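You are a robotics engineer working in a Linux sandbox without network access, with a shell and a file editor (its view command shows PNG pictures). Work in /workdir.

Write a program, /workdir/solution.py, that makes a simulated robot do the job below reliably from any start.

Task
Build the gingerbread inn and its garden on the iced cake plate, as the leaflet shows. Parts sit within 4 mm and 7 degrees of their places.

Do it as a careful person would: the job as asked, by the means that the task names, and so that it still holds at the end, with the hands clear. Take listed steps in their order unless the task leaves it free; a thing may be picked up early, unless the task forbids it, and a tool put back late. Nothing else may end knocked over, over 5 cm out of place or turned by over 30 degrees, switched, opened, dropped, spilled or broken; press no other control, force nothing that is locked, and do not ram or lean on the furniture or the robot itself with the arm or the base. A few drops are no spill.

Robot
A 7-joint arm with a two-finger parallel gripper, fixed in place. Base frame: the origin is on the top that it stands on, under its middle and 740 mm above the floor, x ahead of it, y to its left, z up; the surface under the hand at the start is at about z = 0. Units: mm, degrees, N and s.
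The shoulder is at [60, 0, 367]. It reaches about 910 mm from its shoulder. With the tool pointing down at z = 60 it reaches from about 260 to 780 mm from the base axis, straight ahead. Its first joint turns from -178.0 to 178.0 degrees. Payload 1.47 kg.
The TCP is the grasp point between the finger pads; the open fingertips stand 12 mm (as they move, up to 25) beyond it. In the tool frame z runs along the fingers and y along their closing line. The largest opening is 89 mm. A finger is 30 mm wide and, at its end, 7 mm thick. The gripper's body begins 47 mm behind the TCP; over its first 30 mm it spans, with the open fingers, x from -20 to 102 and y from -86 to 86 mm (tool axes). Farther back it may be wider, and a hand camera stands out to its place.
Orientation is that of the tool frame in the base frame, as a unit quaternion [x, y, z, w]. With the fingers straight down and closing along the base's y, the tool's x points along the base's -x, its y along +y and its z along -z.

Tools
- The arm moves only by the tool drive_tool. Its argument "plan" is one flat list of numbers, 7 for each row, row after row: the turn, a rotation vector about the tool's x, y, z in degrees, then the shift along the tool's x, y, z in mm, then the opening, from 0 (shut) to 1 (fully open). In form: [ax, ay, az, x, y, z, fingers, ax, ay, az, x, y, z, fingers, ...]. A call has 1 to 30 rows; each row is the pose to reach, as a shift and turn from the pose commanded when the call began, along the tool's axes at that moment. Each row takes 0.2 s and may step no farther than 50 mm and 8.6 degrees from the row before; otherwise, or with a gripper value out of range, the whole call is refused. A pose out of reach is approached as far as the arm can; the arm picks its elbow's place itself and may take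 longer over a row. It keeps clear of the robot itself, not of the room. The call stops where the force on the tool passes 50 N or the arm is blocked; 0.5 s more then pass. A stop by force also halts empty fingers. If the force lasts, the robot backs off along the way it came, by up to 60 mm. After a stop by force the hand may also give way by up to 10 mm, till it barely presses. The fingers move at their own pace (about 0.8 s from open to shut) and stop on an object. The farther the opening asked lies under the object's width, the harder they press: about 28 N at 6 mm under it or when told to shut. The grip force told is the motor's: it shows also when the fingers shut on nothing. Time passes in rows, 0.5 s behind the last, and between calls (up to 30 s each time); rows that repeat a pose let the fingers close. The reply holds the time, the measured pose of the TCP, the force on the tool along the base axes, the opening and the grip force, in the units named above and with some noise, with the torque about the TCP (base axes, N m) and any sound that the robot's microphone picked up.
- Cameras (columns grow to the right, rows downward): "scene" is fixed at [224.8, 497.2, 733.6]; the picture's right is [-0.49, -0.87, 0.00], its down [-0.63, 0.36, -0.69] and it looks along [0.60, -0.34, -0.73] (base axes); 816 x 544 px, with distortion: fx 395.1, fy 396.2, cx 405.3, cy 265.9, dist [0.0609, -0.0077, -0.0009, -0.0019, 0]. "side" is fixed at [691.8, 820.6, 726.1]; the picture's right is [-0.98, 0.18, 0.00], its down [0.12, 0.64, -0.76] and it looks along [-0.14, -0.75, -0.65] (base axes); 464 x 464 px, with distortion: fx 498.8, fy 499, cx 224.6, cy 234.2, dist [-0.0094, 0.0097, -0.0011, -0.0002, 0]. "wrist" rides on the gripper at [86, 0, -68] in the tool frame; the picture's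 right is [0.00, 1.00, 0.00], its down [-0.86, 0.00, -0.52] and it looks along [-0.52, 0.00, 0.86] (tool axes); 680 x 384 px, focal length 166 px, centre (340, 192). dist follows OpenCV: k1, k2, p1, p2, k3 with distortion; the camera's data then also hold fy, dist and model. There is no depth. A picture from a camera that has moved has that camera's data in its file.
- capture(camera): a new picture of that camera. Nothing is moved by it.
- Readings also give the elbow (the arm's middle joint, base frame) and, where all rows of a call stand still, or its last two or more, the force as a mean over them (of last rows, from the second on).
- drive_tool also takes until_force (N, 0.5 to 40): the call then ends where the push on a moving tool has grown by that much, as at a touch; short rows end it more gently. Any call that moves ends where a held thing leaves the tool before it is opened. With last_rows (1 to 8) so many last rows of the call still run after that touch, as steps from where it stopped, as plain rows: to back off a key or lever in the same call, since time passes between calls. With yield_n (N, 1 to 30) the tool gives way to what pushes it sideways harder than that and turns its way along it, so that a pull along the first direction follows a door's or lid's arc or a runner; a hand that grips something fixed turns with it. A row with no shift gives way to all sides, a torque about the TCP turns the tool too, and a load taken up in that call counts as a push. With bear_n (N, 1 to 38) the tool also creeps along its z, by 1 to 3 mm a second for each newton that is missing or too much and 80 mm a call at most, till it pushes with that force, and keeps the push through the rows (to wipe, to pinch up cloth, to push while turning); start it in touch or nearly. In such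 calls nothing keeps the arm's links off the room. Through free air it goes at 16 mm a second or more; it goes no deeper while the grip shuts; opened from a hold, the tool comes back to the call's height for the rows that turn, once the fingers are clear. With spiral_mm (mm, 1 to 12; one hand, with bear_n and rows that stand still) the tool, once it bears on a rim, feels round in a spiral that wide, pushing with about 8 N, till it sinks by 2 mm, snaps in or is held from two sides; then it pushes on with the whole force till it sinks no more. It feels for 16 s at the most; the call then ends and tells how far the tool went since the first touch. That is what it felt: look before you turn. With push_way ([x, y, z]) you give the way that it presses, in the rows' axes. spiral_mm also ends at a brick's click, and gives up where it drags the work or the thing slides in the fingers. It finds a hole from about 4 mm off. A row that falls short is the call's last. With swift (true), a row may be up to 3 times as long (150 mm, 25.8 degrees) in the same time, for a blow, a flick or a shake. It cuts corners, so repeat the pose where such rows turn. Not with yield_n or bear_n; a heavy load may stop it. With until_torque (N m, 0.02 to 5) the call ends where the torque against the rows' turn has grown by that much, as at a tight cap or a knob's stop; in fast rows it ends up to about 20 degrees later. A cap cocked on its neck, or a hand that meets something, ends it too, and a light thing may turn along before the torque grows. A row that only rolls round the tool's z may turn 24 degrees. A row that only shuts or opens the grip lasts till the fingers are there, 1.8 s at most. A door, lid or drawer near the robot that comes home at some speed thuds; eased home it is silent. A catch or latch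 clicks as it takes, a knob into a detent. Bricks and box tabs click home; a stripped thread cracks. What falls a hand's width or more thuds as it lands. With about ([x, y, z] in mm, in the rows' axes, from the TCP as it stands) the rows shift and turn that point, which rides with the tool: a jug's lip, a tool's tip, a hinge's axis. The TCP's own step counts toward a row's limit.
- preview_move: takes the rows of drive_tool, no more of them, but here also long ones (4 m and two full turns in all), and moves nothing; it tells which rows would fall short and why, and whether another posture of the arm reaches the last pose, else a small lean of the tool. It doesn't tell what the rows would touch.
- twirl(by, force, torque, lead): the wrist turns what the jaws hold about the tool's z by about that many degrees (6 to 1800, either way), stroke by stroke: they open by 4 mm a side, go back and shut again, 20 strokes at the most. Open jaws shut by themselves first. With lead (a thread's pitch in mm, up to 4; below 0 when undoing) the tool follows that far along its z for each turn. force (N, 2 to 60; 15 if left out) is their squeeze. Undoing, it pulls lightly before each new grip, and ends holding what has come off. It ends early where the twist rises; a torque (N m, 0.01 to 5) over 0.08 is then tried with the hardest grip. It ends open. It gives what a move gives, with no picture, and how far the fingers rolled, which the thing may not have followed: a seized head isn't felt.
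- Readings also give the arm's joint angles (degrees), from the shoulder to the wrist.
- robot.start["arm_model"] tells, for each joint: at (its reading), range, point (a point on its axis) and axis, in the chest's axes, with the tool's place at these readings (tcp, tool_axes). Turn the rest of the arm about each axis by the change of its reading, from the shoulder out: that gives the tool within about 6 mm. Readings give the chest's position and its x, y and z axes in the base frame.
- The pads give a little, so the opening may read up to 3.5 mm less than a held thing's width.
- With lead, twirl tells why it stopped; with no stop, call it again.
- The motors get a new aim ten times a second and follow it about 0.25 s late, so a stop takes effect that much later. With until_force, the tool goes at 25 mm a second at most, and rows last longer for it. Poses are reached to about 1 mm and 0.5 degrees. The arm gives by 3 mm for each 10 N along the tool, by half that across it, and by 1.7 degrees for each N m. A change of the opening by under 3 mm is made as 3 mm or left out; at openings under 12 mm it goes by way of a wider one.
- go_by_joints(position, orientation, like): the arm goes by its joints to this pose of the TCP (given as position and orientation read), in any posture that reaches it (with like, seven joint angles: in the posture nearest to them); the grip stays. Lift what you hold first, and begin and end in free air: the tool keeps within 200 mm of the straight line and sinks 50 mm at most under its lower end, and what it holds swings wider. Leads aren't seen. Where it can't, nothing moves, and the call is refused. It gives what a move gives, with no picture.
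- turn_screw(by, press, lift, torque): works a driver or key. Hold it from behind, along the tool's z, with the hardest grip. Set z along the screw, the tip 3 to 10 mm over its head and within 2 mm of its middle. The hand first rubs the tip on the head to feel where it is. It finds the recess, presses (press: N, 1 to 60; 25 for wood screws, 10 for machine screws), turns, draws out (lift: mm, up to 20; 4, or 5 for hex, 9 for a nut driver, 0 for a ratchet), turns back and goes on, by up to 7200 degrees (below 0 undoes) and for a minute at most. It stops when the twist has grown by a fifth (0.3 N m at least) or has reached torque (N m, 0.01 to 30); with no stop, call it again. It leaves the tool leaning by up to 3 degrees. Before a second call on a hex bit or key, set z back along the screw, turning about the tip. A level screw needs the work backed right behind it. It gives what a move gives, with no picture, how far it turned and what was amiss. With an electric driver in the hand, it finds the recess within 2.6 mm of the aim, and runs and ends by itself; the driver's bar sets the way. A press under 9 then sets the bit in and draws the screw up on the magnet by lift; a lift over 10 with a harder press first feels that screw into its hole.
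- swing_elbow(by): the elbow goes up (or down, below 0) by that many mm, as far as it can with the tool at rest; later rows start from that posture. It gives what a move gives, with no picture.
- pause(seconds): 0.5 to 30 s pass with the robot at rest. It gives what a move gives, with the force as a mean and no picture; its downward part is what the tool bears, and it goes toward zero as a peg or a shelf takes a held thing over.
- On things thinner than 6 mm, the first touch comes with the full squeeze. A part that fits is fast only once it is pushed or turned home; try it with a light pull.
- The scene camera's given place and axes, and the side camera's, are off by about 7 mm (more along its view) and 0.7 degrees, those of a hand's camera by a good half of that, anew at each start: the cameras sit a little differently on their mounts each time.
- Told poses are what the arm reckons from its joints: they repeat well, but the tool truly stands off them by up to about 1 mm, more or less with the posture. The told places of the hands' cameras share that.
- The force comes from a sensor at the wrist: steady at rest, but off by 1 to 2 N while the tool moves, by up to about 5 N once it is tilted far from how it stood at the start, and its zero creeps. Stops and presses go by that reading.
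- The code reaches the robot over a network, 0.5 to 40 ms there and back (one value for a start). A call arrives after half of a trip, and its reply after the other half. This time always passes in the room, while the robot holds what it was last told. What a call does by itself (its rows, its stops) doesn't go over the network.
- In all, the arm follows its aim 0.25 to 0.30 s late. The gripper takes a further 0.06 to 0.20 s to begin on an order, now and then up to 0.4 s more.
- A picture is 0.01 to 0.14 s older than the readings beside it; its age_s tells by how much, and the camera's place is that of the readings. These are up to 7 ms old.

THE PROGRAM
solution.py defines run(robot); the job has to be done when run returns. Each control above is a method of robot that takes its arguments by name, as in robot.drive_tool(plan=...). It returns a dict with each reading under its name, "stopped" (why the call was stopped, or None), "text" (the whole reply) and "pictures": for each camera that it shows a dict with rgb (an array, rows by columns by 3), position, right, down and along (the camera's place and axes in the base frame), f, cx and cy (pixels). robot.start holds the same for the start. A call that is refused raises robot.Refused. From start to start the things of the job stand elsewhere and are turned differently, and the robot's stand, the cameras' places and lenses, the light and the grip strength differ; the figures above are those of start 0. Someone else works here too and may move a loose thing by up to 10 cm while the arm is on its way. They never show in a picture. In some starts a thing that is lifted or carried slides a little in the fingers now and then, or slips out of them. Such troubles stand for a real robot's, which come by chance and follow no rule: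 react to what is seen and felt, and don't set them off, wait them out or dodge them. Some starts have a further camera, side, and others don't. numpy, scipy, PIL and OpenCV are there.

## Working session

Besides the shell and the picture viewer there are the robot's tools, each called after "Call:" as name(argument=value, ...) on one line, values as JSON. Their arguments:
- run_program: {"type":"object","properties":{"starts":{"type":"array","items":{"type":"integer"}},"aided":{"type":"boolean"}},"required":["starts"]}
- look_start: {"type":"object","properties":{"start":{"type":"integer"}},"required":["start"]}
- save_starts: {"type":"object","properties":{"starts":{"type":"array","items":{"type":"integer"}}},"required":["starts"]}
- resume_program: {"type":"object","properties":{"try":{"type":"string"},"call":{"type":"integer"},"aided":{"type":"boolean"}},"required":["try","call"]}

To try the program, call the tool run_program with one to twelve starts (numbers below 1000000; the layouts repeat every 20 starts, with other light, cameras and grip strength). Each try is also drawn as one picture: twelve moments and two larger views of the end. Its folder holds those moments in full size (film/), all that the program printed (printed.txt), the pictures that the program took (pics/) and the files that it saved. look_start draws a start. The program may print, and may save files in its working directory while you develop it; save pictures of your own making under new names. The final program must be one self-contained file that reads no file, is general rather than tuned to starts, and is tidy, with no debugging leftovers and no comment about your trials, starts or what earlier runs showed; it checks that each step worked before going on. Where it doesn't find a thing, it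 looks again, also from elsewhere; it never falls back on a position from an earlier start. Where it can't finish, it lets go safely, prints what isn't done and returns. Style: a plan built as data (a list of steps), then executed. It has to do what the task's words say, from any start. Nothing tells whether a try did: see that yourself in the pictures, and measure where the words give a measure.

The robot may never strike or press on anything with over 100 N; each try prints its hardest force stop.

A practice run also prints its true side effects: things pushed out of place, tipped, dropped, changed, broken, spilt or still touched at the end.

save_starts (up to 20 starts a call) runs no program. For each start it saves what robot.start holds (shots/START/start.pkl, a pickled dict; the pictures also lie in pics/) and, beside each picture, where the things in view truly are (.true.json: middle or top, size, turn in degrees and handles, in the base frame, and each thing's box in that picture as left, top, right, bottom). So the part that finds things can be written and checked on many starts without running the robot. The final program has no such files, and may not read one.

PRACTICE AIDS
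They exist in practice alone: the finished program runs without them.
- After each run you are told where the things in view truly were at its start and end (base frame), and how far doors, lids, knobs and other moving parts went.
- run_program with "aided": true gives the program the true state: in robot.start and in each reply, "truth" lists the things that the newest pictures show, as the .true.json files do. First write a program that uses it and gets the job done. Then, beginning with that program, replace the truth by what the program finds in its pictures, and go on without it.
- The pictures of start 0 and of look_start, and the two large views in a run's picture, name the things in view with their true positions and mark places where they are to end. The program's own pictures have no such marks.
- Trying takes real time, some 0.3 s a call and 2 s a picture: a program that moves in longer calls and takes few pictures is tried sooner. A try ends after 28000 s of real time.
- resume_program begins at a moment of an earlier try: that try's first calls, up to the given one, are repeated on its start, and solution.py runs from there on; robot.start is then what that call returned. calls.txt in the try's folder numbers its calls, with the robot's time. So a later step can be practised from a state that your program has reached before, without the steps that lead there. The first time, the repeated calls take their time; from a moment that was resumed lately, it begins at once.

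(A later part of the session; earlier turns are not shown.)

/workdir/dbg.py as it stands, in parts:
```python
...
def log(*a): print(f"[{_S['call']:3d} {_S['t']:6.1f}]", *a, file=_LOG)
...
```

View /workdir/v/a.png

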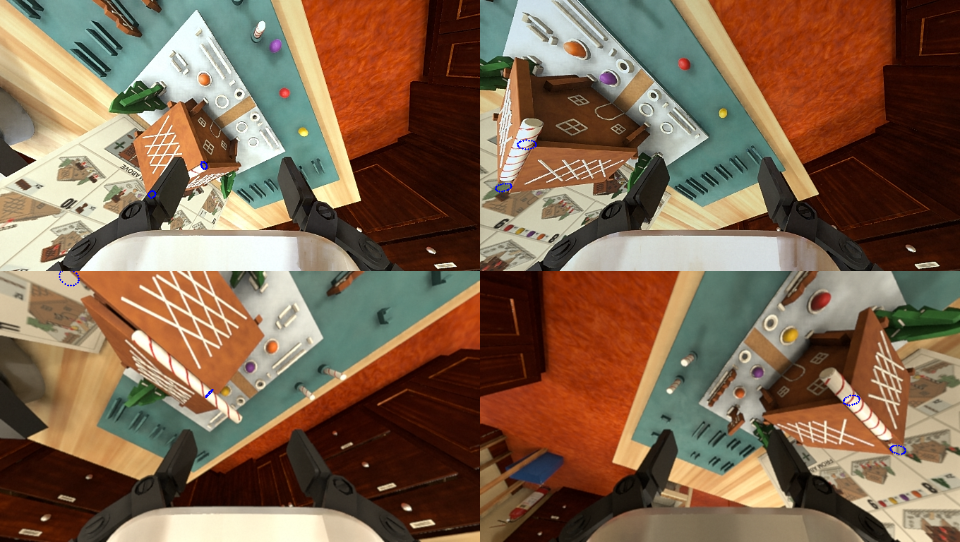

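```bash
cd /workdir && cat > sh.sh <<'EOF'
#!/bin/bash
awk -v a=$2 -v b=$3 '{s=substr($0,2,4)+0; if (s>=a && s<=b) print}' runs/$1/log.txt | grep -v "${5:-  fit}"'\|SITS.* $\|doubt\|recognise' | sed 's/  */ /g;s/until_force/uf/' | cut -c1-${4:-190}
EOF
chmod +x sh.sh; ./sh.sh 022_start1 88 92 200 XX; echo; ./sh.sh 022_start4 422 426 230; echo; ./sh.sh 022_start0 334 340 150 XX; echo; ./sh.sh 022_start0 383 385 200 drive; echo; grep -n 'TROUBLE in put' runs/022_start7/log.txt | head -3; ./sh.sh 022_start7 84 93 170
```

```text
[ 88 200.8] fit18 plate [ 0. 0.1 0. -0.2 -0.4 -0.5] (692, 742) | gable#4 [ 0.4 -0. -0.1 0.5 1.2 0.4] (117, 123) 0.4s
[ 88 200.8] fit19 plate [ 0. 0. -0. 0. 0. -0.] (690, 738) | wall#1 [-0.6 -0. 0.1 -0.5 -0.6 -0.7] (132, 149) 0.4s
[ 88 200.8] fit20 plate [ 0. 0. -0. 0. 0. -0.] (691, 742) | wall#0 [-0.1 -0.3 -0. 1.1 0.2 -0.7] (117, 132) 0.4s
[ 88 200.8] stand_up gable#5
[ 88 200.8] pick gable#5 c13 w8.0 tool[ 49.6 0. 173. 29.2 0. 62.7] lean 34->32 to [ -0. 0. 0.2 -280.2 94. 14. ]
[ 89 209.6] drive n26 at [-243.9 121.9 160.5] F [ 0. 0.4 -0.8] w 16.7 g 0.1 J [111 -9 -31 158 -25 62 6] 
[ 90 209.6] fit21 gable#5 [-0.2 0.1 -0. -0.1 -0.4 0.1] (93, 108) 0.0s
[ 91 211.0] drive n4 at [-243.9 117. 141.4] F [-0.3 0.2 -0.6] w 16.7 g 0.0 J [110 -5 -32 158 -24 57 6] 
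[ 92 214.2] drive n18 {'uf': 5} at [-243.6 108.9 98.1] F [-0.2 0.1 -0.6] w 16.7 g 0.0 J [109 7 -31 158 -22 46 3] out of reach, approached as far as the arm can: row 13 (row 13: the arm would meet the 
[ 92 214.2] SHARES 93/108 roo:0.96 roo:0.88 gab*:0.98
[ 92 214.2] !! TROUBLE in pick the fingers met something
[ 92 214.2] !! TROUBLE in stand_up the fingers met something
[ 92 214.2] search gable#5

[422 1034.6] drive n3 at [-53.3 -37.3 124.8] F [-0.1 0.4 -0.2] w 7.5 g 11.6 J [ 58 -54 -116 155 14 -37 -96] 
[423 1037.2] drive n10 at [-52. -18.5 187.9] F [-0.1 0.5 -0.5] w 7.5 g 12.4 J [ 48 -41 -99 161 22 -30 -90] 
[423 1037.2] set_down c17 w8.0 tool[ -0. -46.1 0. -30.6 0. 84.5] lean 46->46 to [ -0. 0. -0.9 -280.6 -9.2 14. ]
[424 1044.8] drive n30 at [-278.1 -10.3 300.9] F [ 0. -0. -0.8] w 7.5 g 12.3 J [ 0 -78 -66 139 140 -55 -59] 
[425 1047.7] drive n12 at [-310.7 -10. 140.3] F [-0.2 -0. -0.4] w 7.5 g 11.7 J [ -3 -81 -96 140 128 -45 -55] 
[426 1052.7] drive n22 {'uf': 4.0} at [-310.4 -9.8 99. ] F [ 0.5 -0.1 0.2] w 7.5 g 12.5 J [ -1 -83 -103 139 123 -42 -56] 
[426 1052.7] SEAT roof 0 0.5 [ 0.2 -0.2]

[334 731.9] fit77 plate [ 0. -0.1 -0. 0.4 0.2 0.2] (138, 145) | orange gumdrop#17 [-0.1 0. 0. -0.3 0.3 0. ] (14, 19) 0.1s
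[334 731.9] pick purple gumdrop#19 c18 w18.0 tool[ 0. -12. 0. -11.1 0. 31.7] lean 12->12 to [ -0.1 -0. 105. 34.8 -57.2 30. ]
[335 741.0] drive n25 at [ 19.1 -170.5 87. ] F [-0.3 0.3 0.2] w 50.4 g 0.1 J [ 9 54 6 75 7 57 54] 
[336 741.0] fit78 purple gumdrop#19 [-0. -0. 0. -0.5 0.2 -0. ] (28, 28) 0.1s
[337 742.5] drive n4 at [ 18.6 -170.3 67.3] F [-0. 0.3 0.1] w 32.4 g 0.0 J [ 9 57 6 74 7 56 54] 
[338 744.5] drive n7 {'uf': 5} at [ 18.8 -170.2 45. ] F [-0.1 0.2 -0.1] w 32.4 g 0.0 J [ 9 59 6 74 7 54 53] 
[338 744.5] SHARES 28/28 wal+:0.98 wal+:0.98 roo+:0.98 gab+:0.92 sti:0.96 sti:1.00 ora+:0.67 red:0.88 pur*:0.80
[339 746.0] drive n3 at [ 18.8 -170.2 45. ] F [-0.4 0.5 0. ] w 15.2 g 0.1 J [ 9 59 6 74 7 54 53] 
[340 747.6] drive n3 at [ 18.8 -170.2 44.9] F [-0.4 0.4 0.2] w 32.4 g 0.1 J [ 9 59 6 74 7 54 53] 
[340 747.6] !! TROUBLE in pick the fingers didn't close on the purple gumdrop
[340 747.6] search purple gumdrop#19

[383 857.7] truth-model: roof#3 [15.6 0.3 0.2] tilt 50/50 yaw 1
[383 857.7] fit98 yellow gumdrop#16 [-0. -0. -0. -0.6 0.2 -0. ] (29, 29) 0.1s
[385 861.2] SHARES 29/29 wal+:0.98 yel*:0.78 ora+:0.92 red:0.77 pur+:0.84

132:[ 96  204.4] !! TROUBLE in put the roof didn't go home
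230:[164  348.4] !! TROUBLE in put the roof didn't go home
318:[224  474.7] !! TROUBLE in put the roof has left the fingers
[ 84 179.0] drive n4 at [-278.8 -62.4 140.9] F [ 0.2 0.6 -0. ] w 21.9 g 0.1 J [-14 4 -21 149 3 27 95] 
[ 85 181.8] drive n11 {'uf': 5} at [-278.2 -62.3 103.7] F [-0.1 0.6 -0.3] w 21.9 g 0.0 J [-15 12 -18 148 10 21 90] 
[ 85 181.8] SHARES 91/93 roo*:0.88 roo:0.74
[ 86 183.5] drive n3 at [-278.2 -62.3 103.7] F [-0.1 0.1 -0.1] w 7.6 g 21.2 J [-15 12 -18 148 10 21 91] 
[ 87 185.4] drive n7 at [-278.6 -62. 141. ] F [-0.4 0.3 -1.2] w 7.6 g 21.1 J [-13 4 -21 149 3 28 96] 
[ 87 185.4] put roof@[77.8 35.5] c2 w8.0 tool[ 0. -0. 0. -0. 0. 89.6] lean 0->50 to [-38.8 -39. 83.7 77.2 35.3 94.6]
[ 88 192.5] drive n30 at [ -35. -160.5 295.6] F [ 0. 0.3 -1.5] w 7.6 g 21.3 J [-10 17 -1 101 2 61 -30] 
[ 89 196.7] drive n18 at [ 11. 35.5 194.3] F [-0.3 0.3 -1.3] w 7.6 g 21.4 J [ -2 1 1 149 98 34 -47] 
[ 89 196.7] DETOUR 9 direct 27 best 8 0.6s
[ 90 196.7] truth-model: roof#2 [-1. -0.3 0.4] tilt 47/47 yaw 0
[ 91 198.6] drive n6 {'uf': 4} at [ 10.9 35.6 172.5] F [-0.1 0.2 -1.3] w 7.6 g 22.2 J [ -2 5 1 148 103 36 -54] 
[ 92 198.6] truth-model: roof#2 [-0.5 -0.4 -5.9] tilt 48/48 yaw 0
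[ 93 200.0] drive n4 {'uf': 4} at [ 8.9 35.6 173.2] F [ 0.2 0.3 -1.3] w 7.6 g 21.3 J [ -2 5 1 148 103 35 -54] 
```

```bash
cd /workdir && ls && wc -l src/*.py && cat mk.sh && cat src/a_geo.py src/b_kit.py
```

```text
P.json
__pycache__
all.sh
an.py
ba.py
cal2.pkl
cal_002_start3.pkl
col.py
col2.py
dbg.py
dev.py
dr.py
e1.py
ed.py
ev.py
fake.py
fitkit.py
gcost.py
gs.py
hd.py
hp.py
ih.py
inj.py
k1.py
kin.py
lay.py
lf.py
lg.sh
load.py
mfit.py
mi.py
mk.sh
pics
plan_all.txt
rg.py
ring.py
rp.py
rs.py
runs
sh.sh
shots
sl.py
solution.py
src
src_old
src_v1
src_v2
src_v3
st.py
start0
t.py
t2.py
t3.py
t4.py
tl.py
v
x1.py
x2.py
x3.py
x4.py
x5.py
xbase.py
xr.py
  128 src/a_geo.py
  169 src/b_kit.py
  336 src/c_vis.py
  379 src/d_plan.py
  136 src/d_seek.py
  126 src/e_arm.py
  485 src/f_job.py
 1759 total
#!/bin/bash
cd /workdir
if [ "$1" = final ]; then cat src/*.py > solution.py; else cat src/*.py dbg.py $1 > solution.py; fi
python3 -m py_compile solution.py && wc -l solution.py
import collections
import dataclasses
import functools
import itertools

import cv2
import numpy as np
from scipy.spatial.transform import Rotation

# ---------------------------------------------------------------- poses

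inv = np.linalg.inv
norm = np.linalg.norm
UP = np.array([0.0, 0.0, 1.0])


def shift(x=0.0, y=0.0, z=0.0):
    T = np.eye(4)
    T[:3, 3] = x, y, z
    return T


def turn(axis, degrees):
    i, j = {"x": (1, 2), "y": (2, 0), "z": (0, 1)}[axis]
    c, s = np.cos(np.radians(degrees)), np.sin(np.radians(degrees))
    T = np.eye(4)
    T[i, i], T[i, j], T[j, i], T[j, j] = c, -s, s, c
    return T


def from_six(v):
    """Pose from a rotation vector in degrees and a shift."""
    T = shift(*v[3:6])
    T[:3, :3] = cv2.Rodrigues(np.radians(np.asarray(v[:3], float)))[0]
    return T


def to_six(T):
    return np.r_[np.degrees(Rotation.from_matrix(T[:3, :3]).as_rotvec()), T[:3, 3]]


def apply(T, points):
    return np.asarray(points, float) @ T[:3, :3].T + T[:3, 3]


def apart(A, B):
    """Distance (mm) and angle (degrees) between two poses."""
    v = to_six(inv(A) @ B)
    return norm(v[3:]), norm(v[:3])


def blend(A, B, share):
    return A @ from_six(to_six(inv(A) @ B) * share)


def heading(v):
    return np.degrees(np.arctan2(v[1], v[0]))


def tilt(T):
    return np.degrees(np.arccos(np.clip(T[2, 2], -1, 1)))


# ---------------------------------------------------------------- solids


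class Shape:
    """A closed solid with flat faces, wound anticlockwise as seen from outside."""

    def __init__(self, points, faces):
        self.points = np.array(points, float)
        self.faces = [np.array(f) for f in faces]
        normals = [np.cross(p, np.roll(p, -1, 0)).sum(0) for p in (self.points[f] for f in self.faces)]
        self.normals = np.array([n / max(norm(n), 1e-9) for n in normals])
        self.anchors = np.array([self.points[f[0]] for f in self.faces])
        owner = {(f[i - 1], f[i]): k for k, f in enumerate(self.faces) for i in range(len(f))}
        self.edges = np.array([(a, b, k, owner[b, a]) for (a, b), k in owner.items() if a < b])
        self.creased = (self.normals[self.edges[:, 2]] * self.normals[self.edges[:, 3]]).sum(1) < 0.85


def slab(outline, y0, y1):
    """An outline in x and z, drawn out from y0 to y1."""
    o = np.array(outline, float)
    if (o[:, 0] * np.roll(o[:, 1], -1) - o[:, 1] * np.roll(o[:, 0], -1)).sum() < 0:
        o = o[::-1]
    n = len(o)
    points = [(x, y, z) for y in (y0, y1) for x, z in o]
    sides = [(i, n + i, n + (i + 1) % n, (i + 1) % n) for i in range(n)]
    return Shape(points, [range(n), range(2 * n - 1, n - 1, -1)] + sides)


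def box(x0, x1, y0, y1, z0, z1):
    return slab([(x0, z0), (x1, z0), (x1, z1), (x0, z1)], y0, y1)


def lathe(profile, n=20):
    """A profile of radii and heights, turned about z."""
    a = np.arange(n) * 2 * np.pi / n
    points = [(r * np.cos(t), r * np.sin(t), z) for r, z in profile for t in a]
    last = (len(profile) - 1) * n
    sides = [(k + i, k + (i + 1) % n, k + n + (i + 1) % n, k + n + i) for k in range(0, last, n) for i in range(n)]
    return Shape(points, [range(n - 1, -1, -1), range(last, last + n)] + sides)


def mirrored(half):
    return list(half) + [(-x, z) for x, z in reversed(half) if x > 0]


class Frame:
    """A pose that may ride on another one."""

    def __init__(self, local, parent=None):
        self.local, self.parent = local, parent

    @property
    def pose(self):
        return self.local if self.parent is None else self.parent.pose @ self.local

    def put(self, pose, parent):
        self.local, self.parent = inv(parent.pose) @ pose, parent


class Body(Frame):
    """A solid at a pose, and what it is made of."""

    def __init__(self, name, shape, stuff, parent, local=np.eye(4)):
        super().__init__(local, parent)
        self.name, self.shape, self.stuff = name, shape, stuff


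# ---------------------------------------------------------------- the kit
# The work frame lies on the table under the middle of the serving board's plate: x along the board
# from the house panels to the firs, y toward the leaflet, z up. A part's own frame has its origin
# under the middle of its foot, z up and y through its thickness.

BOARD_TOP, ICING_TOP = 14.0, 30.0
FIR_SIDE = [(30, 0), (30, 11), (18.4, 30.5), (24.5, 30.5), (13.6, 53.5), (18.7, 53.5), (10.4, 76)]
OUTLINES = {
    "wall": mirrored([(65, 0), (65, 60), (51.5, 60), (50, 57), (50, 29.5), (40, 29.5), (40, 57), (38.5, 60)]),
    "gable": mirrored([(48.5, 0), (50, 3), (50, 30.5), (60, 30.5), (60, 3), (61.5, 0), (75, 0), (75, 48.3),
                       (88.8, 64.5), (82.2, 70), (75.2, 61.4), (0, 125)]),
    "roof": mirrored([(62.5, 0), (62.5, 96)]),
    "split fir": mirrored(FIR_SIDE + [(6.5, 76), (5, 73), (5, 37.5)]),
    "pointed fir": mirrored([(5, 38), (5, 3), (6.5, 0)] + FIR_SIDE + [(0, 92)]),
    "fence": mirrored([(40, 0), (40, 28), (32, 36), (24, 28), (16, 36), (8, 28), (0, 36)]),
    "sign": mirrored([(12, 0), (12, 11), (5.2, 21.5), (5.2, 35.5), (21, 35.5), (21, 61)]),
}
PROFILES = {
    "gumdrop": [(9, 0), (9, 11), (8.1, 15.4), (5.8, 19), (2.7, 20.9)],
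    "stick": [(4.5, 0), (4.5, 60)],
    "ridge": [(5, -57), (5, 57)],
}
SHAPES = {kind: slab(outline, -4, 4) for kind, outline in OUTLINES.items()}
SHAPES.update({kind: lathe(profile) for kind, profile in PROFILES.items()})
SHAPES["ridge"] = Shape(apply(turn("y", 90), SHAPES["ridge"].points), SHAPES["ridge"].faces)
WIDTHS = dict(dict.fromkeys(OUTLINES, 8.0), gumdrop=18.0, stick=9.0, ridge=10.0)
ROUND = ("gumdrop", "stick")

# What the kit holds: kind, stuff, half the length of its holder on the board, and the holders' places.
CONTENTS = [
    ("wall", "biscuit", 30, [(-280, -166), (-280, -114)]),
    ("roof", "biscuit", 30, [(-280, -62), (-280, -10)]),
    ("gable", "biscuit", 30, [(-280, 42), (-280, 94)]),
    ("split fir", "fir", 20, [(225, 42), (325, 42)]),
    ("pointed fir", "fir", 25, [(225, 94), (325, 94)]),
    ("fence", "biscuit", 30, [(235, -62), (235, -10)]),
    ("sign", "biscuit", 12, [(335, -24)]),
    ("stick", "mint", 0, [(85, -170), (140, -170)]),
    ("ridge", "mint", 0, [(285, -155)]),
    ("gumdrop", "yellow", 0, [(-135, -170)]),
    ("gumdrop", "orange", 0, [(-80, -170)]),
    ("gumdrop", "red", 0, [(-25, -170)]),
    ("gumdrop", "purple", 0, [(30, -170)]),
]

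HOUSE_Y, EAVE_X, EAVE_Z, PITCH, RIDGE_Z = 35.5, 75.2, 91.4, 40.2, 158.7


def on_plate(x, y, yaw=0.0):
    return shift(x, y, ICING_TOP) @ turn("z", yaw)


def on_slope(side):
    """Where a roof lies on the gables, its foot against their lips."""
    return (shift(0, HOUSE_Y, 0) @ turn("z", 90 - 90 * side) @ shift(EAVE_X, 0, EAVE_Z)
            @ turn("y", PITCH - 90) @ shift(4, 0, 0) @ turn("z", 90))


# The leaflet's steps in their order: number, kind, stuff and the places on the plate.
LEAFLET = [
    (2, "wall", "biscuit", [on_plate(55, HOUSE_Y, 90), on_plate(-55, HOUSE_Y, 90)]),
    (3, "gable", "biscuit", [on_plate(0, HOUSE_Y + 45), on_plate(0, HOUSE_Y - 45)]),
    (4, "roof", "biscuit", [on_slope(1), on_slope(-1)]),
    (5, "ridge", "mint", [shift(0, HOUSE_Y, RIDGE_Z) @ turn("z", 90)]),
    (6, "split fir", "fir", [on_plate(-122, 45.5, 90), on_plate(122, 45.5, 90)]),
    (7, "pointed fir", "fir", [on_plate(-122, 45.5), on_plate(122, 45.5)]),
    (8, "gumdrop", "orange", [on_plate(85, -57.5)]),
    (8, "gumdrop", "purple", [on_plate(35, -57.5)]),
    (8, "gumdrop", "yellow", [on_plate(-35, -57.5)]),
    (8, "gumdrop", "red", [on_plate(-85, -57.5)]),
    (9, "sign", "biscuit", [on_plate(128, -39.5)]),
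    (10, "fence", "biscuit", [on_plate(-95, -95.5), on_plate(95, -95.5)]),
    (11, "stick", "mint", [on_plate(-28, -95.5), on_plate(28, -95.5)]),
]


def plate_solids(plate):
    """The plate with its path and the icing rails, stops and rings that take the parts."""
    solids = [Body("drum", box(-160, 160, -112, 112, BOARD_TOP, 28), "other", plate),
              Body("plate", box(-159, 159, -111, 111, 28, ICING_TOP), "icing", plate),
              Body("path", box(-13, 13, -111, -15.6, ICING_TOP, ICING_TOP + 0.3), "path", plate)]

    def rails(T, gap, thick, high, start, end):
        shape = slab([(gap, 0), (gap + thick, 0), (gap + thick, high), (gap + 2, high), (gap, high - 2.8)], start, end)
        solids.extend(Body("rail", shape, "icing", plate, T @ turn("z", a)) for a in (0, 180))

    def seat(T, spans, half):
        for start, end in spans:
            rails(T @ turn("z", 90), 4.7, 5.3, 8.7, start, end)
        rails(T, half + 1.1, 4.6, 7.7, -5.7, 5.7)

    ring = lathe([(13.4, 0), (13.4, 5), (11.1, 5), (9.6, 3), (9.6, 0.1)])
    socket = lathe([(9.6, 0), (9.6, 13.2), (7.2, 13.2), (5, 9.2), (5, 0.1)])
    for _, kind, _, places in LEAFLET:
        for T in places:
            if kind in ("gumdrop", "stick"):
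                solids.append(Body("rail", ring if kind == "gumdrop" else socket, "icing", plate, T))
            spans = {"wall": [(-32.5, 32.5)], "split fir": [(12.4, 27.7), (-27.7, -12.4)],
                     "fence": [(-29.7, 29.7)], "sign": [(-9.8, 9.8)]}.get(kind)
            if spans:
                seat(T, spans, max(x for x, z in OUTLINES[kind] if z == 0))
    return solids


def board_solids(board):
    """The table, the board and the holders on it."""
    solids = [Body("table", box(-430, 430, -235, 135, -5, 0), "wood", board),
              Body("board", box(-390, 390, -210, 119.5, 0, BOARD_TOP), "board", board)]
    for kind, _, half, places in CONTENTS:
        for x, y in places:
            T = shift(x, y, BOARD_TOP)
            shapes = []
            if half:
                shapes = [box(-half, half, 6, 10.7, 0, 12), box(-half, half, -10.7, -6, 0, 12)]
            elif kind == "stick":
                shapes = [lathe([(9.5, 0), (9.5, 12)])]
            elif kind == "ridge":
                shapes = [box(a - 4, a + 4, b, b + 5, 0, 16) for a in (-35, 35) for b in (-10.5, 5.5)]
            solids += [Body("holder", shape, "board", board, T) for shape in shapes]
    return solids


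class Part(Body):
    """A piece of the kit. It rides on the board, the hand or the plate; home is where the kit keeps it."""

    def __init__(self, kind, stuff, board, home):
        super().__init__(stuff + " gumdrop" if kind == "gumdrop" else kind, SHAPES[kind], stuff, board, home)
        self.kind, self.home = kind, home
        self.middle = (self.shape.points.min(0) + self.shape.points.max(0)) / 2


def kit_parts(board):
    return [Part(kind, stuff, board, shift(x, y, 29.5 if kind == "ridge" else BOARD_TOP))
            for kind, stuff, _, places in CONTENTS for x, y in places]


# ---------------------------------------------------------------- the hand

OPEN = 88.9
MOUNT = shift(85.92, -0.44, -68.35) @ turn("y", -31.14) @ turn("z", 90)


def fingertip(opening):
    """How far the fingertips stand beyond the TCP; they swing on links."""
    return np.sqrt(55.0 ** 2 - (opening / 2 - 10) ** 2) - 30.3


def hand_boxes(opening, shut):
    """The hand as boxes in the tool frame: x, y and z limits, and the room that each should keep. They take in
    what the pads sweep as they close from the opening to shut."""
    y, tip = opening / 2, fingertip(opening)
    finger = [(-15, 15, shut / 2, y + 6.3, tip - 40, max(tip, fingertip(shut)), 1.0),
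              (-10, 10, y, y + 12.4, tip - 40, tip - 12, 1.5), (-15, 15, y, y + 17, tip - 54, tip - 39, 3.0),
              (-13, 13, y, y + 32, tip - 70, tip - 52, 3.0), (-13, 13, y, y + 45, tip - 75, tip - 57, 2.0)]
    boxes = finger + [(x0, x1, -y1, -y0, z0, z1, room) for x0, x1, y0, y1, z0, z1, room in finger]
    return np.array(boxes + [(-20, 20, -62, 62, -80, -45, 5), (-40, 40, -62, 62, -150, -77, 6),
                             (20, 107, -18, 18, -128, -54, 6), (-56, -30, -19, 19, -118, -79, 5),
                             (-48, 48, -48, 48, -200, -150, 12), (-90, 90, -90, 90, -295, -200, 12)], float)


def hand_solids(hand, opening):
    """The hand as its own camera sees it."""
    y, tip = opening / 2, fingertip(opening)
    shapes = [("finger", box(-15, 15, y, y + 6, tip - 38, tip)), ("other", box(-10, 10, y + 3, y + 13.5, tip - 40, tip - 10.5)),
              ("other", box(-16, 17, y - 0.5, y + 45, -70, tip - 36))]
    return ([Body("hand", shape, stuff, hand, turn("z", a)) for a in (0, 180) for stuff, shape in shapes]
            + [Body("hand", box(-20, 17, -80, 80, -80, -41), "other", hand)])
```

```bash
cd /workdir && cat src/d_plan.py
```

```text
# ---------------------------------------------------------------- reach, room and grips

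SHOULDER = np.array([60.0, 0.0, 367.0])
ARM_SPAN, ARM_FOLDED, WRIST_BACK, WRIST_SIDE = 648.8, 122.0, 246.8, 76.0
DOWN = turn("y", 180)

# How much of a part the pads must cover, and how much is enough, in square mm.
PAD_AREAS = {"gumdrop": (35, 70), "stick": (90, 200), "ridge": (45, 60), "split fir": (180, 400),
             "pointed fir": (85, 300), "sign": (250, 700), "fence": (260, 530)}

# Opposite edges by which a part can be taken when it lies flat: x and z of the middle between them, the angle of
# the closing line from x, the width between the edges, their length, and the play that the open fingers can have.
FIR_RIMS = [(0, 30.5, 0, 49, 3, 9), (0, 5.5, 0, 60, 11, 9)]
RIMS = {
    "wall": [(0, 30, 90, 60, 76, 9), (58, 30, 90, 60, 13, 9), (-58, 30, 90, 60, 13, 9), (0, 43, 0, 80, 27, 3.7),
             (57.5, 43, 0, 15, 27, 3.7), (-57.5, 43, 0, 15, 27, 3.7)],
    "gable": [(67.5, 17, 0, 15, 27, 3.7), (-67.5, 17, 0, 15, 27, 3.7)],
    "split fir": FIR_RIMS,
    "pointed fir": FIR_RIMS,
    "fence": [(0, 14, 0, 80, 28, 8.9), (0, 18, 90, 36, 3, 9), (32, 18, 90, 36, 3, 9), (-32, 18, 90, 36, 3, 9)],
    "sign": [(0, 48, 0, 42, 25, 9), (0, 30.5, 90, 61, 24, 9)],
}

# The width of what the fingers take, and their openings for going over it and for letting go of it.
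Jaws = collections.namedtuple("Jaws", "width wide ajar")

# A way to take a part: where it is, where it goes, and the tool's pose in the part's frame.
Grip = collections.namedtuple("Grip", "cost source place tool jaws")


@functools.cache
def cloud(shape):
    """Points strewn over a solid's surface."""
    step = 3.0 if np.ptp(shape.points, axis=0).max() < 200 else 8.0
    points = [np.linspace(shape.points[a], shape.points[b], 2 + int(norm(shape.points[a] - shape.points[b]) / step))
              for a, b in shape.edges[:, :2]]
    for face, n in zip(shape.faces, shape.normals):
        corners = shape.points[face]
        u = np.cross(n, np.eye(3)[np.argmin(abs(n))])
        axes = np.array([u, np.cross(n, u)]) / norm(u)
        flat = (corners - corners[0]) @ axes.T / step
        low = np.floor(flat.min(0))
        if np.ptp(flat, axis=0).min() > 2.5:
            mask = np.zeros((np.ceil(flat.max(0)) - low + 1).astype(int)[::-1], np.uint8)
            cv2.fillPoly(mask, [np.rint((flat - low) * 16).astype(np.int32)], 1, cv2.LINE_8, 4)
            inner = np.argwhere(cv2.erode(mask, np.ones((3, 3)), borderValue=0))[:, ::-1]
            points.append(corners[0] + (inner + low) * step @ axes)
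    return thinned(np.vstack(points), 1.5)


def thinned(points, step):
    return points[np.unique(np.rint(points / step), axis=0, return_index=True)[1]]


def clouds(bodies):
    return np.vstack([apply(b.pose, cloud(b.shape)) for b in bodies if b.name != "table"])


def room_left(tool, boxes, points, most):
    """By how much boxes in the tool frame keep more than their due room from the points (below 0: too near)."""
    p = tool[:3, :3].T.astype(np.float32) @ points - (tool[:3, 3] @ tool[:3, :3]).astype(np.float32)[:, None]
    low, high, due = boxes[:, 0:6:2, None], boxes[:, 1:6:2, None], boxes[:, 6]
    reach = (due + most)[:, None, None]
    outer = np.float32(low - reach), np.float32(high + reach)
    p = p.compress(((p > outer[0].min(0)) & (p < outer[1].max(0))).all(0), 1)
    which, close = np.nonzero(((p > outer[0]) & (p < outer[1])).all(1))
    gaps = np.maximum(low[which, :, 0] - p.T[close], p.T[close] - high[which, :, 0])
    return (norm(np.maximum(gaps, 0), axis=1) + np.minimum(gaps.max(1), 0) - due[which]).min(initial=most)


def bounds(points):
    """The box round the points, as room_left takes it."""
    return np.r_[np.c_[points.min(0), points.max(0)].ravel(), 0][None]


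def nearby(points, tool, radius=330.0):
    """The points round a pose, as columns."""
    return np.ascontiguousarray(points[norm(points - tool[:3, 3], axis=1) < radius].T, np.float32)


def outward(position, axis):
    """The way from the shoulder to the wrist: its part along the tool's axis and its part across."""
    way = position - WRIST_BACK * axis - SHOULDER
    along = (way * axis).sum(-1)
    return along, way - along[..., None] * axis


def stretch_left(tool):
    along, across = outward(tool[..., :3, 3], tool[..., :3, 2])
    return ARM_SPAN - np.hypot(along, norm(across, axis=-1) - WRIST_SIDE)


def reach_left(tool):
    """How far a pose, or each of a stack, lies inside the arm's reach."""
    across = outward(tool[..., :3, 3], tool[..., :3, 2])[1]
    radius = norm((tool[..., :3, 3] - SHOULDER)[..., :2], axis=-1)
    stretch = stretch_left(tool)
    return np.min([stretch, ARM_SPAN - ARM_FOLDED - stretch, norm(across, axis=-1) - 120, radius - 150], 0)


def roll_of(tool):
    """The last joint's angle with the elbow up: 0 where the camera is on the far side."""
    across = outward(tool[..., :3, 3], tool[..., :3, 2])[1]
    return np.degrees(np.arctan2(-(across * tool[..., :3, 1]).sum(-1), (across * tool[..., :3, 0]).sum(-1)))


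def posed(position, axis, roll):
    axis = axis / norm(axis)
    across = outward(position, axis)[1]
    T = shift(*position)
    T[:3, :3] = np.c_[across, np.cross(axis, across), axis * norm(across)] / norm(across)
    return T @ turn("z", roll)


def straight(A, B):
    """Poses from A to B, close together, on the straight way that never takes the last joint through its limit."""
    (mm, degrees), rolls = apart(A, B), (roll_of(A), roll_of(B))
    count = 2 + int(max(mm / 20, degrees / 7, np.ptp(rolls) / 7))
    return [posed(T[:3, 3], T[:3, 2], roll) for T, roll in zip(np.linspace(A, B, count), np.linspace(*rolls, count))]


def within(tool, spare):
    """The pose drawn in toward the shoulder, or pushed out, as far as the arm needs."""
    way = (tool[:3, 3] - SHOULDER) * (1, 1, 0)
    for _ in range(150):
        if reach_left(tool) >= spare:
            break
        tool = shift(*(-2 if stretch_left(tool) < spare else 2) * way / norm(way)) @ tool
    return tool


def strain(tools):
    """A cost for a row of poses near the arm's limits; infinite beyond them."""
    spare, roll = reach_left(tools).min(0), abs(roll_of(tools)).max(0)
    cost = np.maximum(0, 30 - spare) ** 2 / 40 + np.maximum(0, roll - 115) ** 2 / 100
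    steep = tools[0, ..., 2, 2]
    return np.where((spare < 4) | (roll > 155) | (steep > -0.35), np.inf, cost + 60 * np.maximum(0, steep + 0.7))


@functools.cache
def silhouette(kind):
    """The part as the finger pads meet it: points 1.5 mm apart in its x and z."""
    outline = OUTLINES.get(kind) or {"gumdrop": mirrored([(9, 0), (9, 12)]), "stick": mirrored([(4.5, 0), (4.5, 60)]),
                                     "ridge": mirrored([(57, -1.5), (57, 1.5)])}[kind]
    outline = np.array(outline, np.float32)
    grid = np.array([(x, z) for x in np.arange(-89.25, 90, 1.5) for z in np.arange(-0.75, 125, 1.5)])
    return grid[[cv2.pointPolygonTest(outline, (float(x), float(z)), False) > 0 for x, z in grid]]


def grip_at(width, x, z, lean, flip):
    """The tool in the part's frame, with the middle of the fingertips at x, z."""
    return shift(x, 0, z) @ turn("y", lean) @ turn("z", 180 * flip) @ DOWN @ shift(0, 0, -fingertip(width))


@functools.cache
def grips(kind):
    """Ways to hold a part by its faces: their costs and the tool's poses in the part's frame."""
    flesh = silhouette(kind)
    middle, half, top = flesh.mean(0), flesh[:, 0].max(), flesh[:, 1].max()
    least, enough = PAD_AREAS.get(kind, (300, 800))
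    xs = {"gumdrop": np.arange(-9, 10, 3), "stick": np.arange(-9, 10, 3), "pointed fir": np.arange(-24, 25, 3)}
    zs = {"gumdrop": np.arange(6.5, 14, 1.0), "ridge": np.arange(-4, 4, 1.0), "pointed fir": np.arange(53.5, 85, 1.5)}
    xs, zs = xs.get(kind, np.arange(-60, 61, 6)), zs.get(kind, np.arange(top - 36, top - 6, 3.0))
    costs, poses = [], []
    for lean in range(-60, 61, 6):
        s, c = np.sin(np.radians(lean)), np.cos(np.radians(lean))
        for x, z in itertools.product(xs[abs(xs) < half + 6], zs):
            across, depth = ((flesh - (x, z)) @ [[c, s], [-s, c]]).T
            touched = (abs(across) < 14.5) & (depth > 1) & (depth < 36)
            area = touched.sum() * 2.25
            if area < least or (depth[abs(across) < 22] > 44).any():
                continue
            cost = (abs(lean) / 4 + (lean / 16) ** 2 + abs(flesh[touched, 0].mean() - middle[0]) / 4
                    + abs(across[touched].mean()) / 3 + 25 * max(0, 1 - area / enough) + 4 * max(0, area / enough - 1.25))
            if kind == "ridge":
                cost += 0.7 * (15 * abs(s) - z)
            for flip in (0,) if kind in ROUND else (0, 1):
                costs.append(cost)
                poses.append(grip_at(WIDTHS[kind], x, z, lean, flip))
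    return np.array(costs), np.array(poses)


def spins(kind):
    """Turns after which a part looks the same."""
    return np.array([turn("z", a) for a in range(0, 360, 15 if kind in ROUND else 180)])


def raised(T, by):
    return shift(0, 0, by) @ T


def drawn_out(tool, by):
    """The tool moved as steeply up as it can go without pushing a pad against what is between them."""
    closing = tool[..., :3, 1]
    way = UP - closing * closing[..., 2:]
    moved = tool.copy()
    moved[..., :3, 3] += by * way / np.maximum(norm(way, axis=-1, keepdims=True), 1e-6)
    return moved


def backed(T, by):
    return T @ shift(0, 0, -by)


def let_go_at(kind, place, grip, second):
    """Where a part is when the fingers open. A roof is let go with its top a little lifted, the second one
    by the finger's thickness; the long stick is let go just over its groove."""
    if kind == "roof" and tilt(place) > 10:
        inner = -4.0 * np.sign(place[2, 1])
        return place @ shift(0, inner, 0) @ turn("x", np.sign(inner) * (9.5 if second else 2.0)) @ shift(0, -inner, 0)
    if kind == "ridge":
        tip = fingertip(WIDTHS[kind])
        lowest = (place @ grip @ [(-15, 15), (0, 0), (tip, tip), (1, 1)])[..., 2, :].min(-1)
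        return place + (place[2, 3] + 2.0 - lowest)[..., None, None] * (shift(0, 0, 1) - np.eye(4))
    return place


def taking(tools):
    """Poses that the hand passes as it takes a part."""
    return np.array([tools, drawn_out(tools, 25), drawn_out(tools, 70)])


def leaving(tools):
    """Poses that the hand passes as it sets a part down and leaves it."""
    return np.array([tools, raised(tools, 25), raised(tools, 70), backed(tools, 30)])


def cheapest(costs, ways, boxes, points, limit=np.inf):
    """The cost and number of the cheapest way on which the boxes keep off the points; None if all pass the limit."""
    chosen = (limit, None)
    for n in np.argsort(costs):
        if costs[n] >= chosen[0]:
            break
        room = 3.0
        for T in ways[:, n]:
            room = room_left(T, boxes, points, room) if room >= 0 else room
        if room >= 0 and costs[n] + 3 - room < chosen[0]:
            chosen = (costs[n] + 3 - room, n)
    return chosen


def choose_grip(kind, source, place, points, second):
    """The best grip by the faces that takes a standing part from source to place, or None. Source and place come
    back turned as that grip needs them. The hand keeps off the points."""
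    (costs, tools), width = grips(kind), WIDTHS[kind]
    jaws = Jaws(width, width + 14, width + (5 if kind == "roof" else 7))
    sources, places = source @ spins(kind), place @ spins(kind)
    picks = taking(sources[:, None] @ tools)
    drops = leaving(np.array([let_go_at(kind, T, tools, second) @ tools for T in places]))
    pick_strain, drop_strain = strain(picks), strain(drops)
    wide, ajar = hand_boxes(jaws.wide, width), hand_boxes(jaws.ajar, width)
    before, after = nearby(points, source, 400), nearby(points, place, 400)
    best, limit = None, np.inf
    least = costs + pick_strain.min(0) + drop_strain.min(0)
    for n in np.argsort(least):
        if least[n] >= limit - 0.5:
            break
        spare = limit - costs[n]
        drop_cost, drop = cheapest(drop_strain[:, n], drops[:, :, n], ajar, after, spare - pick_strain[:, n].min())
        if drop is None:
            continue
        pick_cost, pick = cheapest(pick_strain[:, n], picks[:, :, n], wide, before, spare - drop_cost)
        if pick is not None:
            limit = costs[n] + pick_cost + drop_cost
            best = Grip(limit, sources[pick], places[drop], tools[n], jaws)
    return best


def surroundings(board):
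    """Points for the table round the board, for where the leaflet may stand, and for the robot's own stand."""
    table = np.mgrid[-560:560:8, -380:130:8, 0:1].reshape(3, -1).T
    x, up = np.mgrid[-330:380:12, 0:520:10].reshape(2, -1)
    stand = np.mgrid[-120:190:12, -150:151:12, 100:101].reshape(3, -1).T
    return np.vstack([apply(board, table[(abs(table[:, 0]) > 390) | (table[:, 1] < -210)]),
                      apply(board, np.c_[x, 130 + 0.577 * up, np.minimum(up, 270)]), stand])


def cleared(tool, boxes, points, spare):
    """The pose, within reach and raised as little as leaves room for the boxes."""
    while room_left(within(tool, spare), boxes, nearby(points, tool), 1.0) < 0:
        tool = raised(tool, 10)
    return within(tool, spare)


def ground_under(points, board):
    """The height of the table, the board or the plate under each point."""
    x, y = np.moveaxis(apply(inv(board), points)[..., :2], -1, 0)
    on_plate, on_board = (abs(x) < 157) & (abs(y) < 109), (abs(x) < 387) & (y > -207) & (y < 117)
    return np.select([on_plate, on_board], [ICING_TOP, BOARD_TOP], 0)


# ---------------------------------------------------------------- taking up a part that has fallen


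def free_rests(part, others, fixtures, board, rng):
    """Where on the board there is room to set a part down, as two lists of costs and poses: upright, at best in
    a holder, or else lying or on its end. others and fixtures are points of the other parts and of the rest."""
    kind, points = part.kind, part.shape.points

    def free(cost, T, *clouds):
        room = all(room_left(board @ T, bounds(points), nearby(c, board @ T, 200), 7.0) > 6 for c in clouds)
        return [(cost, pose) for pose in board @ T @ spins(kind)] if room else []

    def resting(spot, attitude):
        return raised(spot @ attitude @ shift(*-part.middle), -apply(attitude, points - part.middle)[:, 2].min())

    holders = [p.home for p in kit_parts(None) if p.kind == kind or (kind in OUTLINES and p.kind in OUTLINES)]
    upright, anyhow = free(0, part.home, others), []
    for T in holders:
        upright += free(4, T, others) + free(30, raised(T, 8), others)
    attitudes = [turn("x", 90 * (kind != "ridge"))] + [turn("y", 90)] * (kind in ("wall", "fence"))
    for x, y, yaw in rng.uniform((-340, -190, 0), (340, 100, 360), (40 if kind in ROUND else 600, 3)):
        spot = shift(x, y, BOARD_TOP) @ turn("z", yaw)
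        upright += free(20, spot, fixtures, others) * (kind != "ridge")
        anyhow += [rest for attitude in attitudes for rest in free(100, resting(spot, attitude), fixtures, others)]
    return upright, [anyhow[n] for n in rng.permutation(len(anyhow))]


def best_rest(grips, rests, points):
    """Of the grips, the one that does best with one of the rests as its place; or None."""
    best, limit = None, np.inf
    costs, poses = np.array([cost for cost, _ in rests], float), np.reshape([pose for _, pose in rests], (-1, 4, 4))
    for grip in sorted(grips, key=lambda grip: grip.cost):
        if grip.cost + costs.min(initial=np.inf) >= limit:
            break
        ways, boxes = leaving(poses @ grip.tool), hand_boxes(grip.jaws.ajar, grip.jaws.width)
        cost, n = cheapest(grip.cost + costs + strain(ways), ways, boxes, points, limit)
        if n is not None:
            best, limit = grip._replace(cost=cost, place=poses[n]), cost
    return best


def pinches(kind):
    """Where the pads can meet a part: a frame whose y is the closing line, the points in its x and z where the
    pads bear, and the jaws."""
    flesh, width = silhouette(kind), WIDTHS[kind]
    yield np.eye(4), flesh[abs(flesh[:, 0]) < 1.5] if kind in ROUND else flesh, Jaws(width, width + 9, width + 7)
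    for x, z, angle, width, length, play in RIMS.get(kind, []):
        flesh = np.mgrid[-3.75:4:1.5, 0.75 - length / 2:length / 2:1.5].reshape(2, -1).T
        yield shift(x, 0, z) @ turn("y", angle) @ turn("z", 90), flesh, Jaws(width, width + play, width + play)


def makeshift_grips(kind, source, pinch, points, board, rng):
    """Grips from any side, drawn by chance, that keep off the ground and the points; a pad's corner will do."""
    frame, flesh, jaws = pinch
    tip, least, boxes = fingertip(jaws.width), np.clip(0.09 * len(flesh), 11, 100), hand_boxes(jaws.wide, jaws.width + 2.2)
    spots = rng.choice(flesh, 3000) + rng.uniform(-16, 16, (3000, 2))
    tools = source @ frame @ [turn("z", spin * (kind in ROUND)) @ grip_at(jaws.width, x, z, lean, spin > 180)
                              for (x, z), (lean, spin) in zip(spots, rng.uniform(0, 360, spots.shape))]
    corners = np.array(list(itertools.product((-15, 15), (-jaws.wide / 2 - 6, jaws.wide / 2 + 6), [tip], [1])))
    tips = (corners @ tools.transpose(0, 2, 1))[..., :3]
    sunk = np.maximum(ground_under(tips, board) + 1.2 - tips[..., 2], 0).max(1, keepdims=True)
    tools = drawn_out(tools, sunk / np.maximum(norm(tools[:, :2, 1], axis=1, keepdims=True), 0.3))
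    centre = apply(source, np.insert(silhouette(kind).mean(0), 1, 0))
    flesh, strains = apply(source @ frame, np.insert(flesh, 1, 0, 1)), strain(taking(tools))
    for tool, cost in zip(tools[strains < np.inf], strains[strains < np.inf]):
        across, _, along = apply(inv(tool), flesh).T
        touched = (abs(across) < 14.5) & (along < tip - 0.5) & (along > tip - 36)
        area = touched.sum() * 2.25
        if area >= least and all(room_left(T, boxes, points, 1.0) >= 0 for T in taking(tool)):
            lever, tight = norm(flesh[touched].mean(0) - centre), jaws.wide < jaws.width + 5
            yield Grip(cost + 30 * least / area + 300 / least + lever / 4 + 40 * tight, source, None, inv(source) @ tool, jaws)


def choose_rescue(kind, source, upright, anyhow, points, board, rng):
    """The best grip that takes a part, however it lies, to an upright rest; failing that, to another rest from
    which it can then be stood up; or None."""
    def with_sequel(grip):
        sequel = choose_rescue(kind, grip.place, upright, [], points, board, rng)
        return grip.cost + (sequel.cost if sequel else 500)

    before = nearby(np.vstack([points, apply(source, cloud(SHAPES[kind]))]), source, 400)
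    after = nearby(points, board, 700)
    grips = [grip for pinch in pinches(kind)
             for grip in itertools.islice(makeshift_grips(kind, source, pinch, before, board, rng), 150)]
    stages = filter(None, (best_rest(grips, [rest], after) for rest in anyhow[:200]))
    return best_rest(grips, upright, after) or min(itertools.islice(stages, 12), key=with_sequel, default=None)
```

```bash
cd /workdir && cat src/e_arm.py
```

```text
# ---------------------------------------------------------------- the arm


class Linkage:
    """Foresees the arm's postures: for each small step of the tool, the joints turn as little as they can."""

    def __init__(self, start):
        model, chest = start["arm_model"], shift(*start["chest position"])
        self.at, self.limits = np.array(model["at"]), np.transpose(model["range"])
        self.points, self.axes = apply(chest, model["point"]), np.array(model["axis"])
        self.tool = chest @ shift(*model["tcp"])
        self.tool[:3, :3] = np.transpose(model["tool_axes"])

    def toward(self, joints, goal):
        """The joints after one step toward the goal."""
        T, axes, points = np.eye(4), [], []
        for axis, point, angle in zip(self.axes, self.points, joints - self.at):
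            axes.append(T[:3, :3] @ axis)
            points.append(apply(T, point))
            T = T @ from_six(np.r_[axis * angle, point]) @ shift(*-point)
        T = T @ self.tool
        J = np.c_[axes, np.cross(axes, T[:3, 3] - points) / 300].T
        miss = np.r_[cv2.Rodrigues(goal[:3, :3] @ T[:3, :3].T)[0].ravel(), (goal - T)[:3, 3] / 300]
        step = np.degrees(J.T @ np.linalg.solve(J @ J.T + 1e-4 * np.eye(6), miss))
        return joints + step / max(1, abs(step).max() / 20)

    def twist(self, joints, poses):
        """A cost for going through the poses: for joints near their limits or racing, and for ending with the
        elbow aside or the wrist turned over."""
        path = [joints]
        for T in poses:
            path.append(self.toward(self.toward(path[-1], T), T))
        play = np.minimum(path - self.limits[0], self.limits[1] - path).min()
        race = abs(np.diff(path, axis=0)).max()
        return (max(0, 10 - play) ** 2 / 10 + max(0, race - 13) ** 2 / 20
                + (path[-1][2] / 20) ** 2 + max(0, abs(path[-1][4]) - 70) ** 2 / 100)


class Arm:
    """Moves and readings. Rows are reckoned from aim: where the tool stands, on average, for the pose last
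    commanded. That takes out the arm's sag without chasing its scatter."""

    def __init__(self, robot):
        self.robot, self.hand, self.mount = robot, Frame(np.eye(4)), Frame(MOUNT)
        self.linkage, self.opening = Linkage(robot.start), OPEN
        self.read(robot.start)
        self.aim = self.tool

    def read(self, reply):
        self.hand.local = shift(*reply["position"])
        self.hand.local[:3, :3] = Rotation.from_quat(reply["orientation"]).as_matrix()
        self.width, self.squeeze = reply["grip_width"], reply["gripper_force"]
        self.joints = np.array(reply["joint angles"], float)
        self.stopped = reply["stopped"] or ("out of reach" if "out of reach" in reply["text"] else None)

    @property
    def tool(self):
        return self.hand.local

    def over(self, goal):
        return self.tool[2, 3] - goal[2, 3]

    def drive(self, poses, **guard):
        """One row for each pose. True if the arm got through them."""
        for first in range(0, len(poses), 30):
            part = poses[first:first + 30]
            rows = [np.r_[to_six(inv(self.aim) @ T), self.opening / OPEN] for T in part]
            self.read(self.robot.drive_tool(plan=np.ravel(rows).tolist(), **guard))
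            trust = 1.0 if self.stopped else 0.4 if apart(self.aim, part[-1])[0] < 100 else 0.7
            self.aim = blend(part[-1], self.tool, trust)
            if self.stopped:
                return False
        return True

    def follow(self, legs, pace=36.0, rest=2, **guard):
        """Goes through each leg's poses at up to pace mm a row, gently at the legs' ends."""
        rows, last = [], self.aim
        for leg in legs:
            poses = [last] + list(leg)
            lengths = np.r_[0, np.cumsum([max(mm / pace, degrees / 7.0, 1e-6) for mm, degrees in map(apart, poses, poses[1:])])]
            steps = np.ones(max(1, int(np.ceil(lengths[-1] + (pace > 10)))))
            steps[[0, -1]] = 0.5 if pace > 10 else 1
            for at in np.cumsum(steps) / steps.sum() * lengths[-1]:
                n = min(np.searchsorted(lengths, at) - 1, len(poses) - 2)
                rows.append(blend(poses[n], poses[n + 1], (at - lengths[n]) / (lengths[n + 1] - lengths[n])))
            last = poses[-1]
        return self.drive(rows + [last] * rest, **guard)

    def move(self, goal, **how):
        return self.follow([[goal]], **how)

    def feel(self, goal, force, pace=2.0):
        """Creeps to the goal and stops at a touch. True if it got there."""
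        return self.move(goal, pace=pace, rest=1, until_force=force)

    def settle(self):
        """Bears lightly down and gives way sideways, so that a chamfer can guide what the hand holds."""
        for rows, give in ((8, {}), (10, {"yield_n": 1})):
            self.drive([self.aim] * rows, bear_n=3, push_way=(-self.aim[2, :3]).tolist(), **give)
            self.aim = self.tool

    def fingers(self, opening):
        self.opening = opening
        return self.drive([self.aim] * 3)

    def pinch(self, width, doubt):
        """A light hold on a brittle thing. The jaws press hard once they are told a millimetre under its width,
        so they are told less than that, and close anew till they come to rest with a small squeeze. Where the
        width is in doubt by some mm, they work their way down through that range."""
        for guess in np.linspace(width + doubt, width - doubt, 14 + int(40 * doubt)):
            self.opening = guess - 0.75
            self.drive([self.aim])
            if self.squeeze > 2.3:
                break
            self.opening = width + 6
            self.drive([self.aim])

    def look(self, camera="wrist"):
        picture = self.robot.capture(camera=camera)["pictures"][camera]
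        if camera != "wrist":
            return View(picture)
        view = View(picture, self.mount, self.width)
        self.hand.local = view.carrier.local
        return view
```

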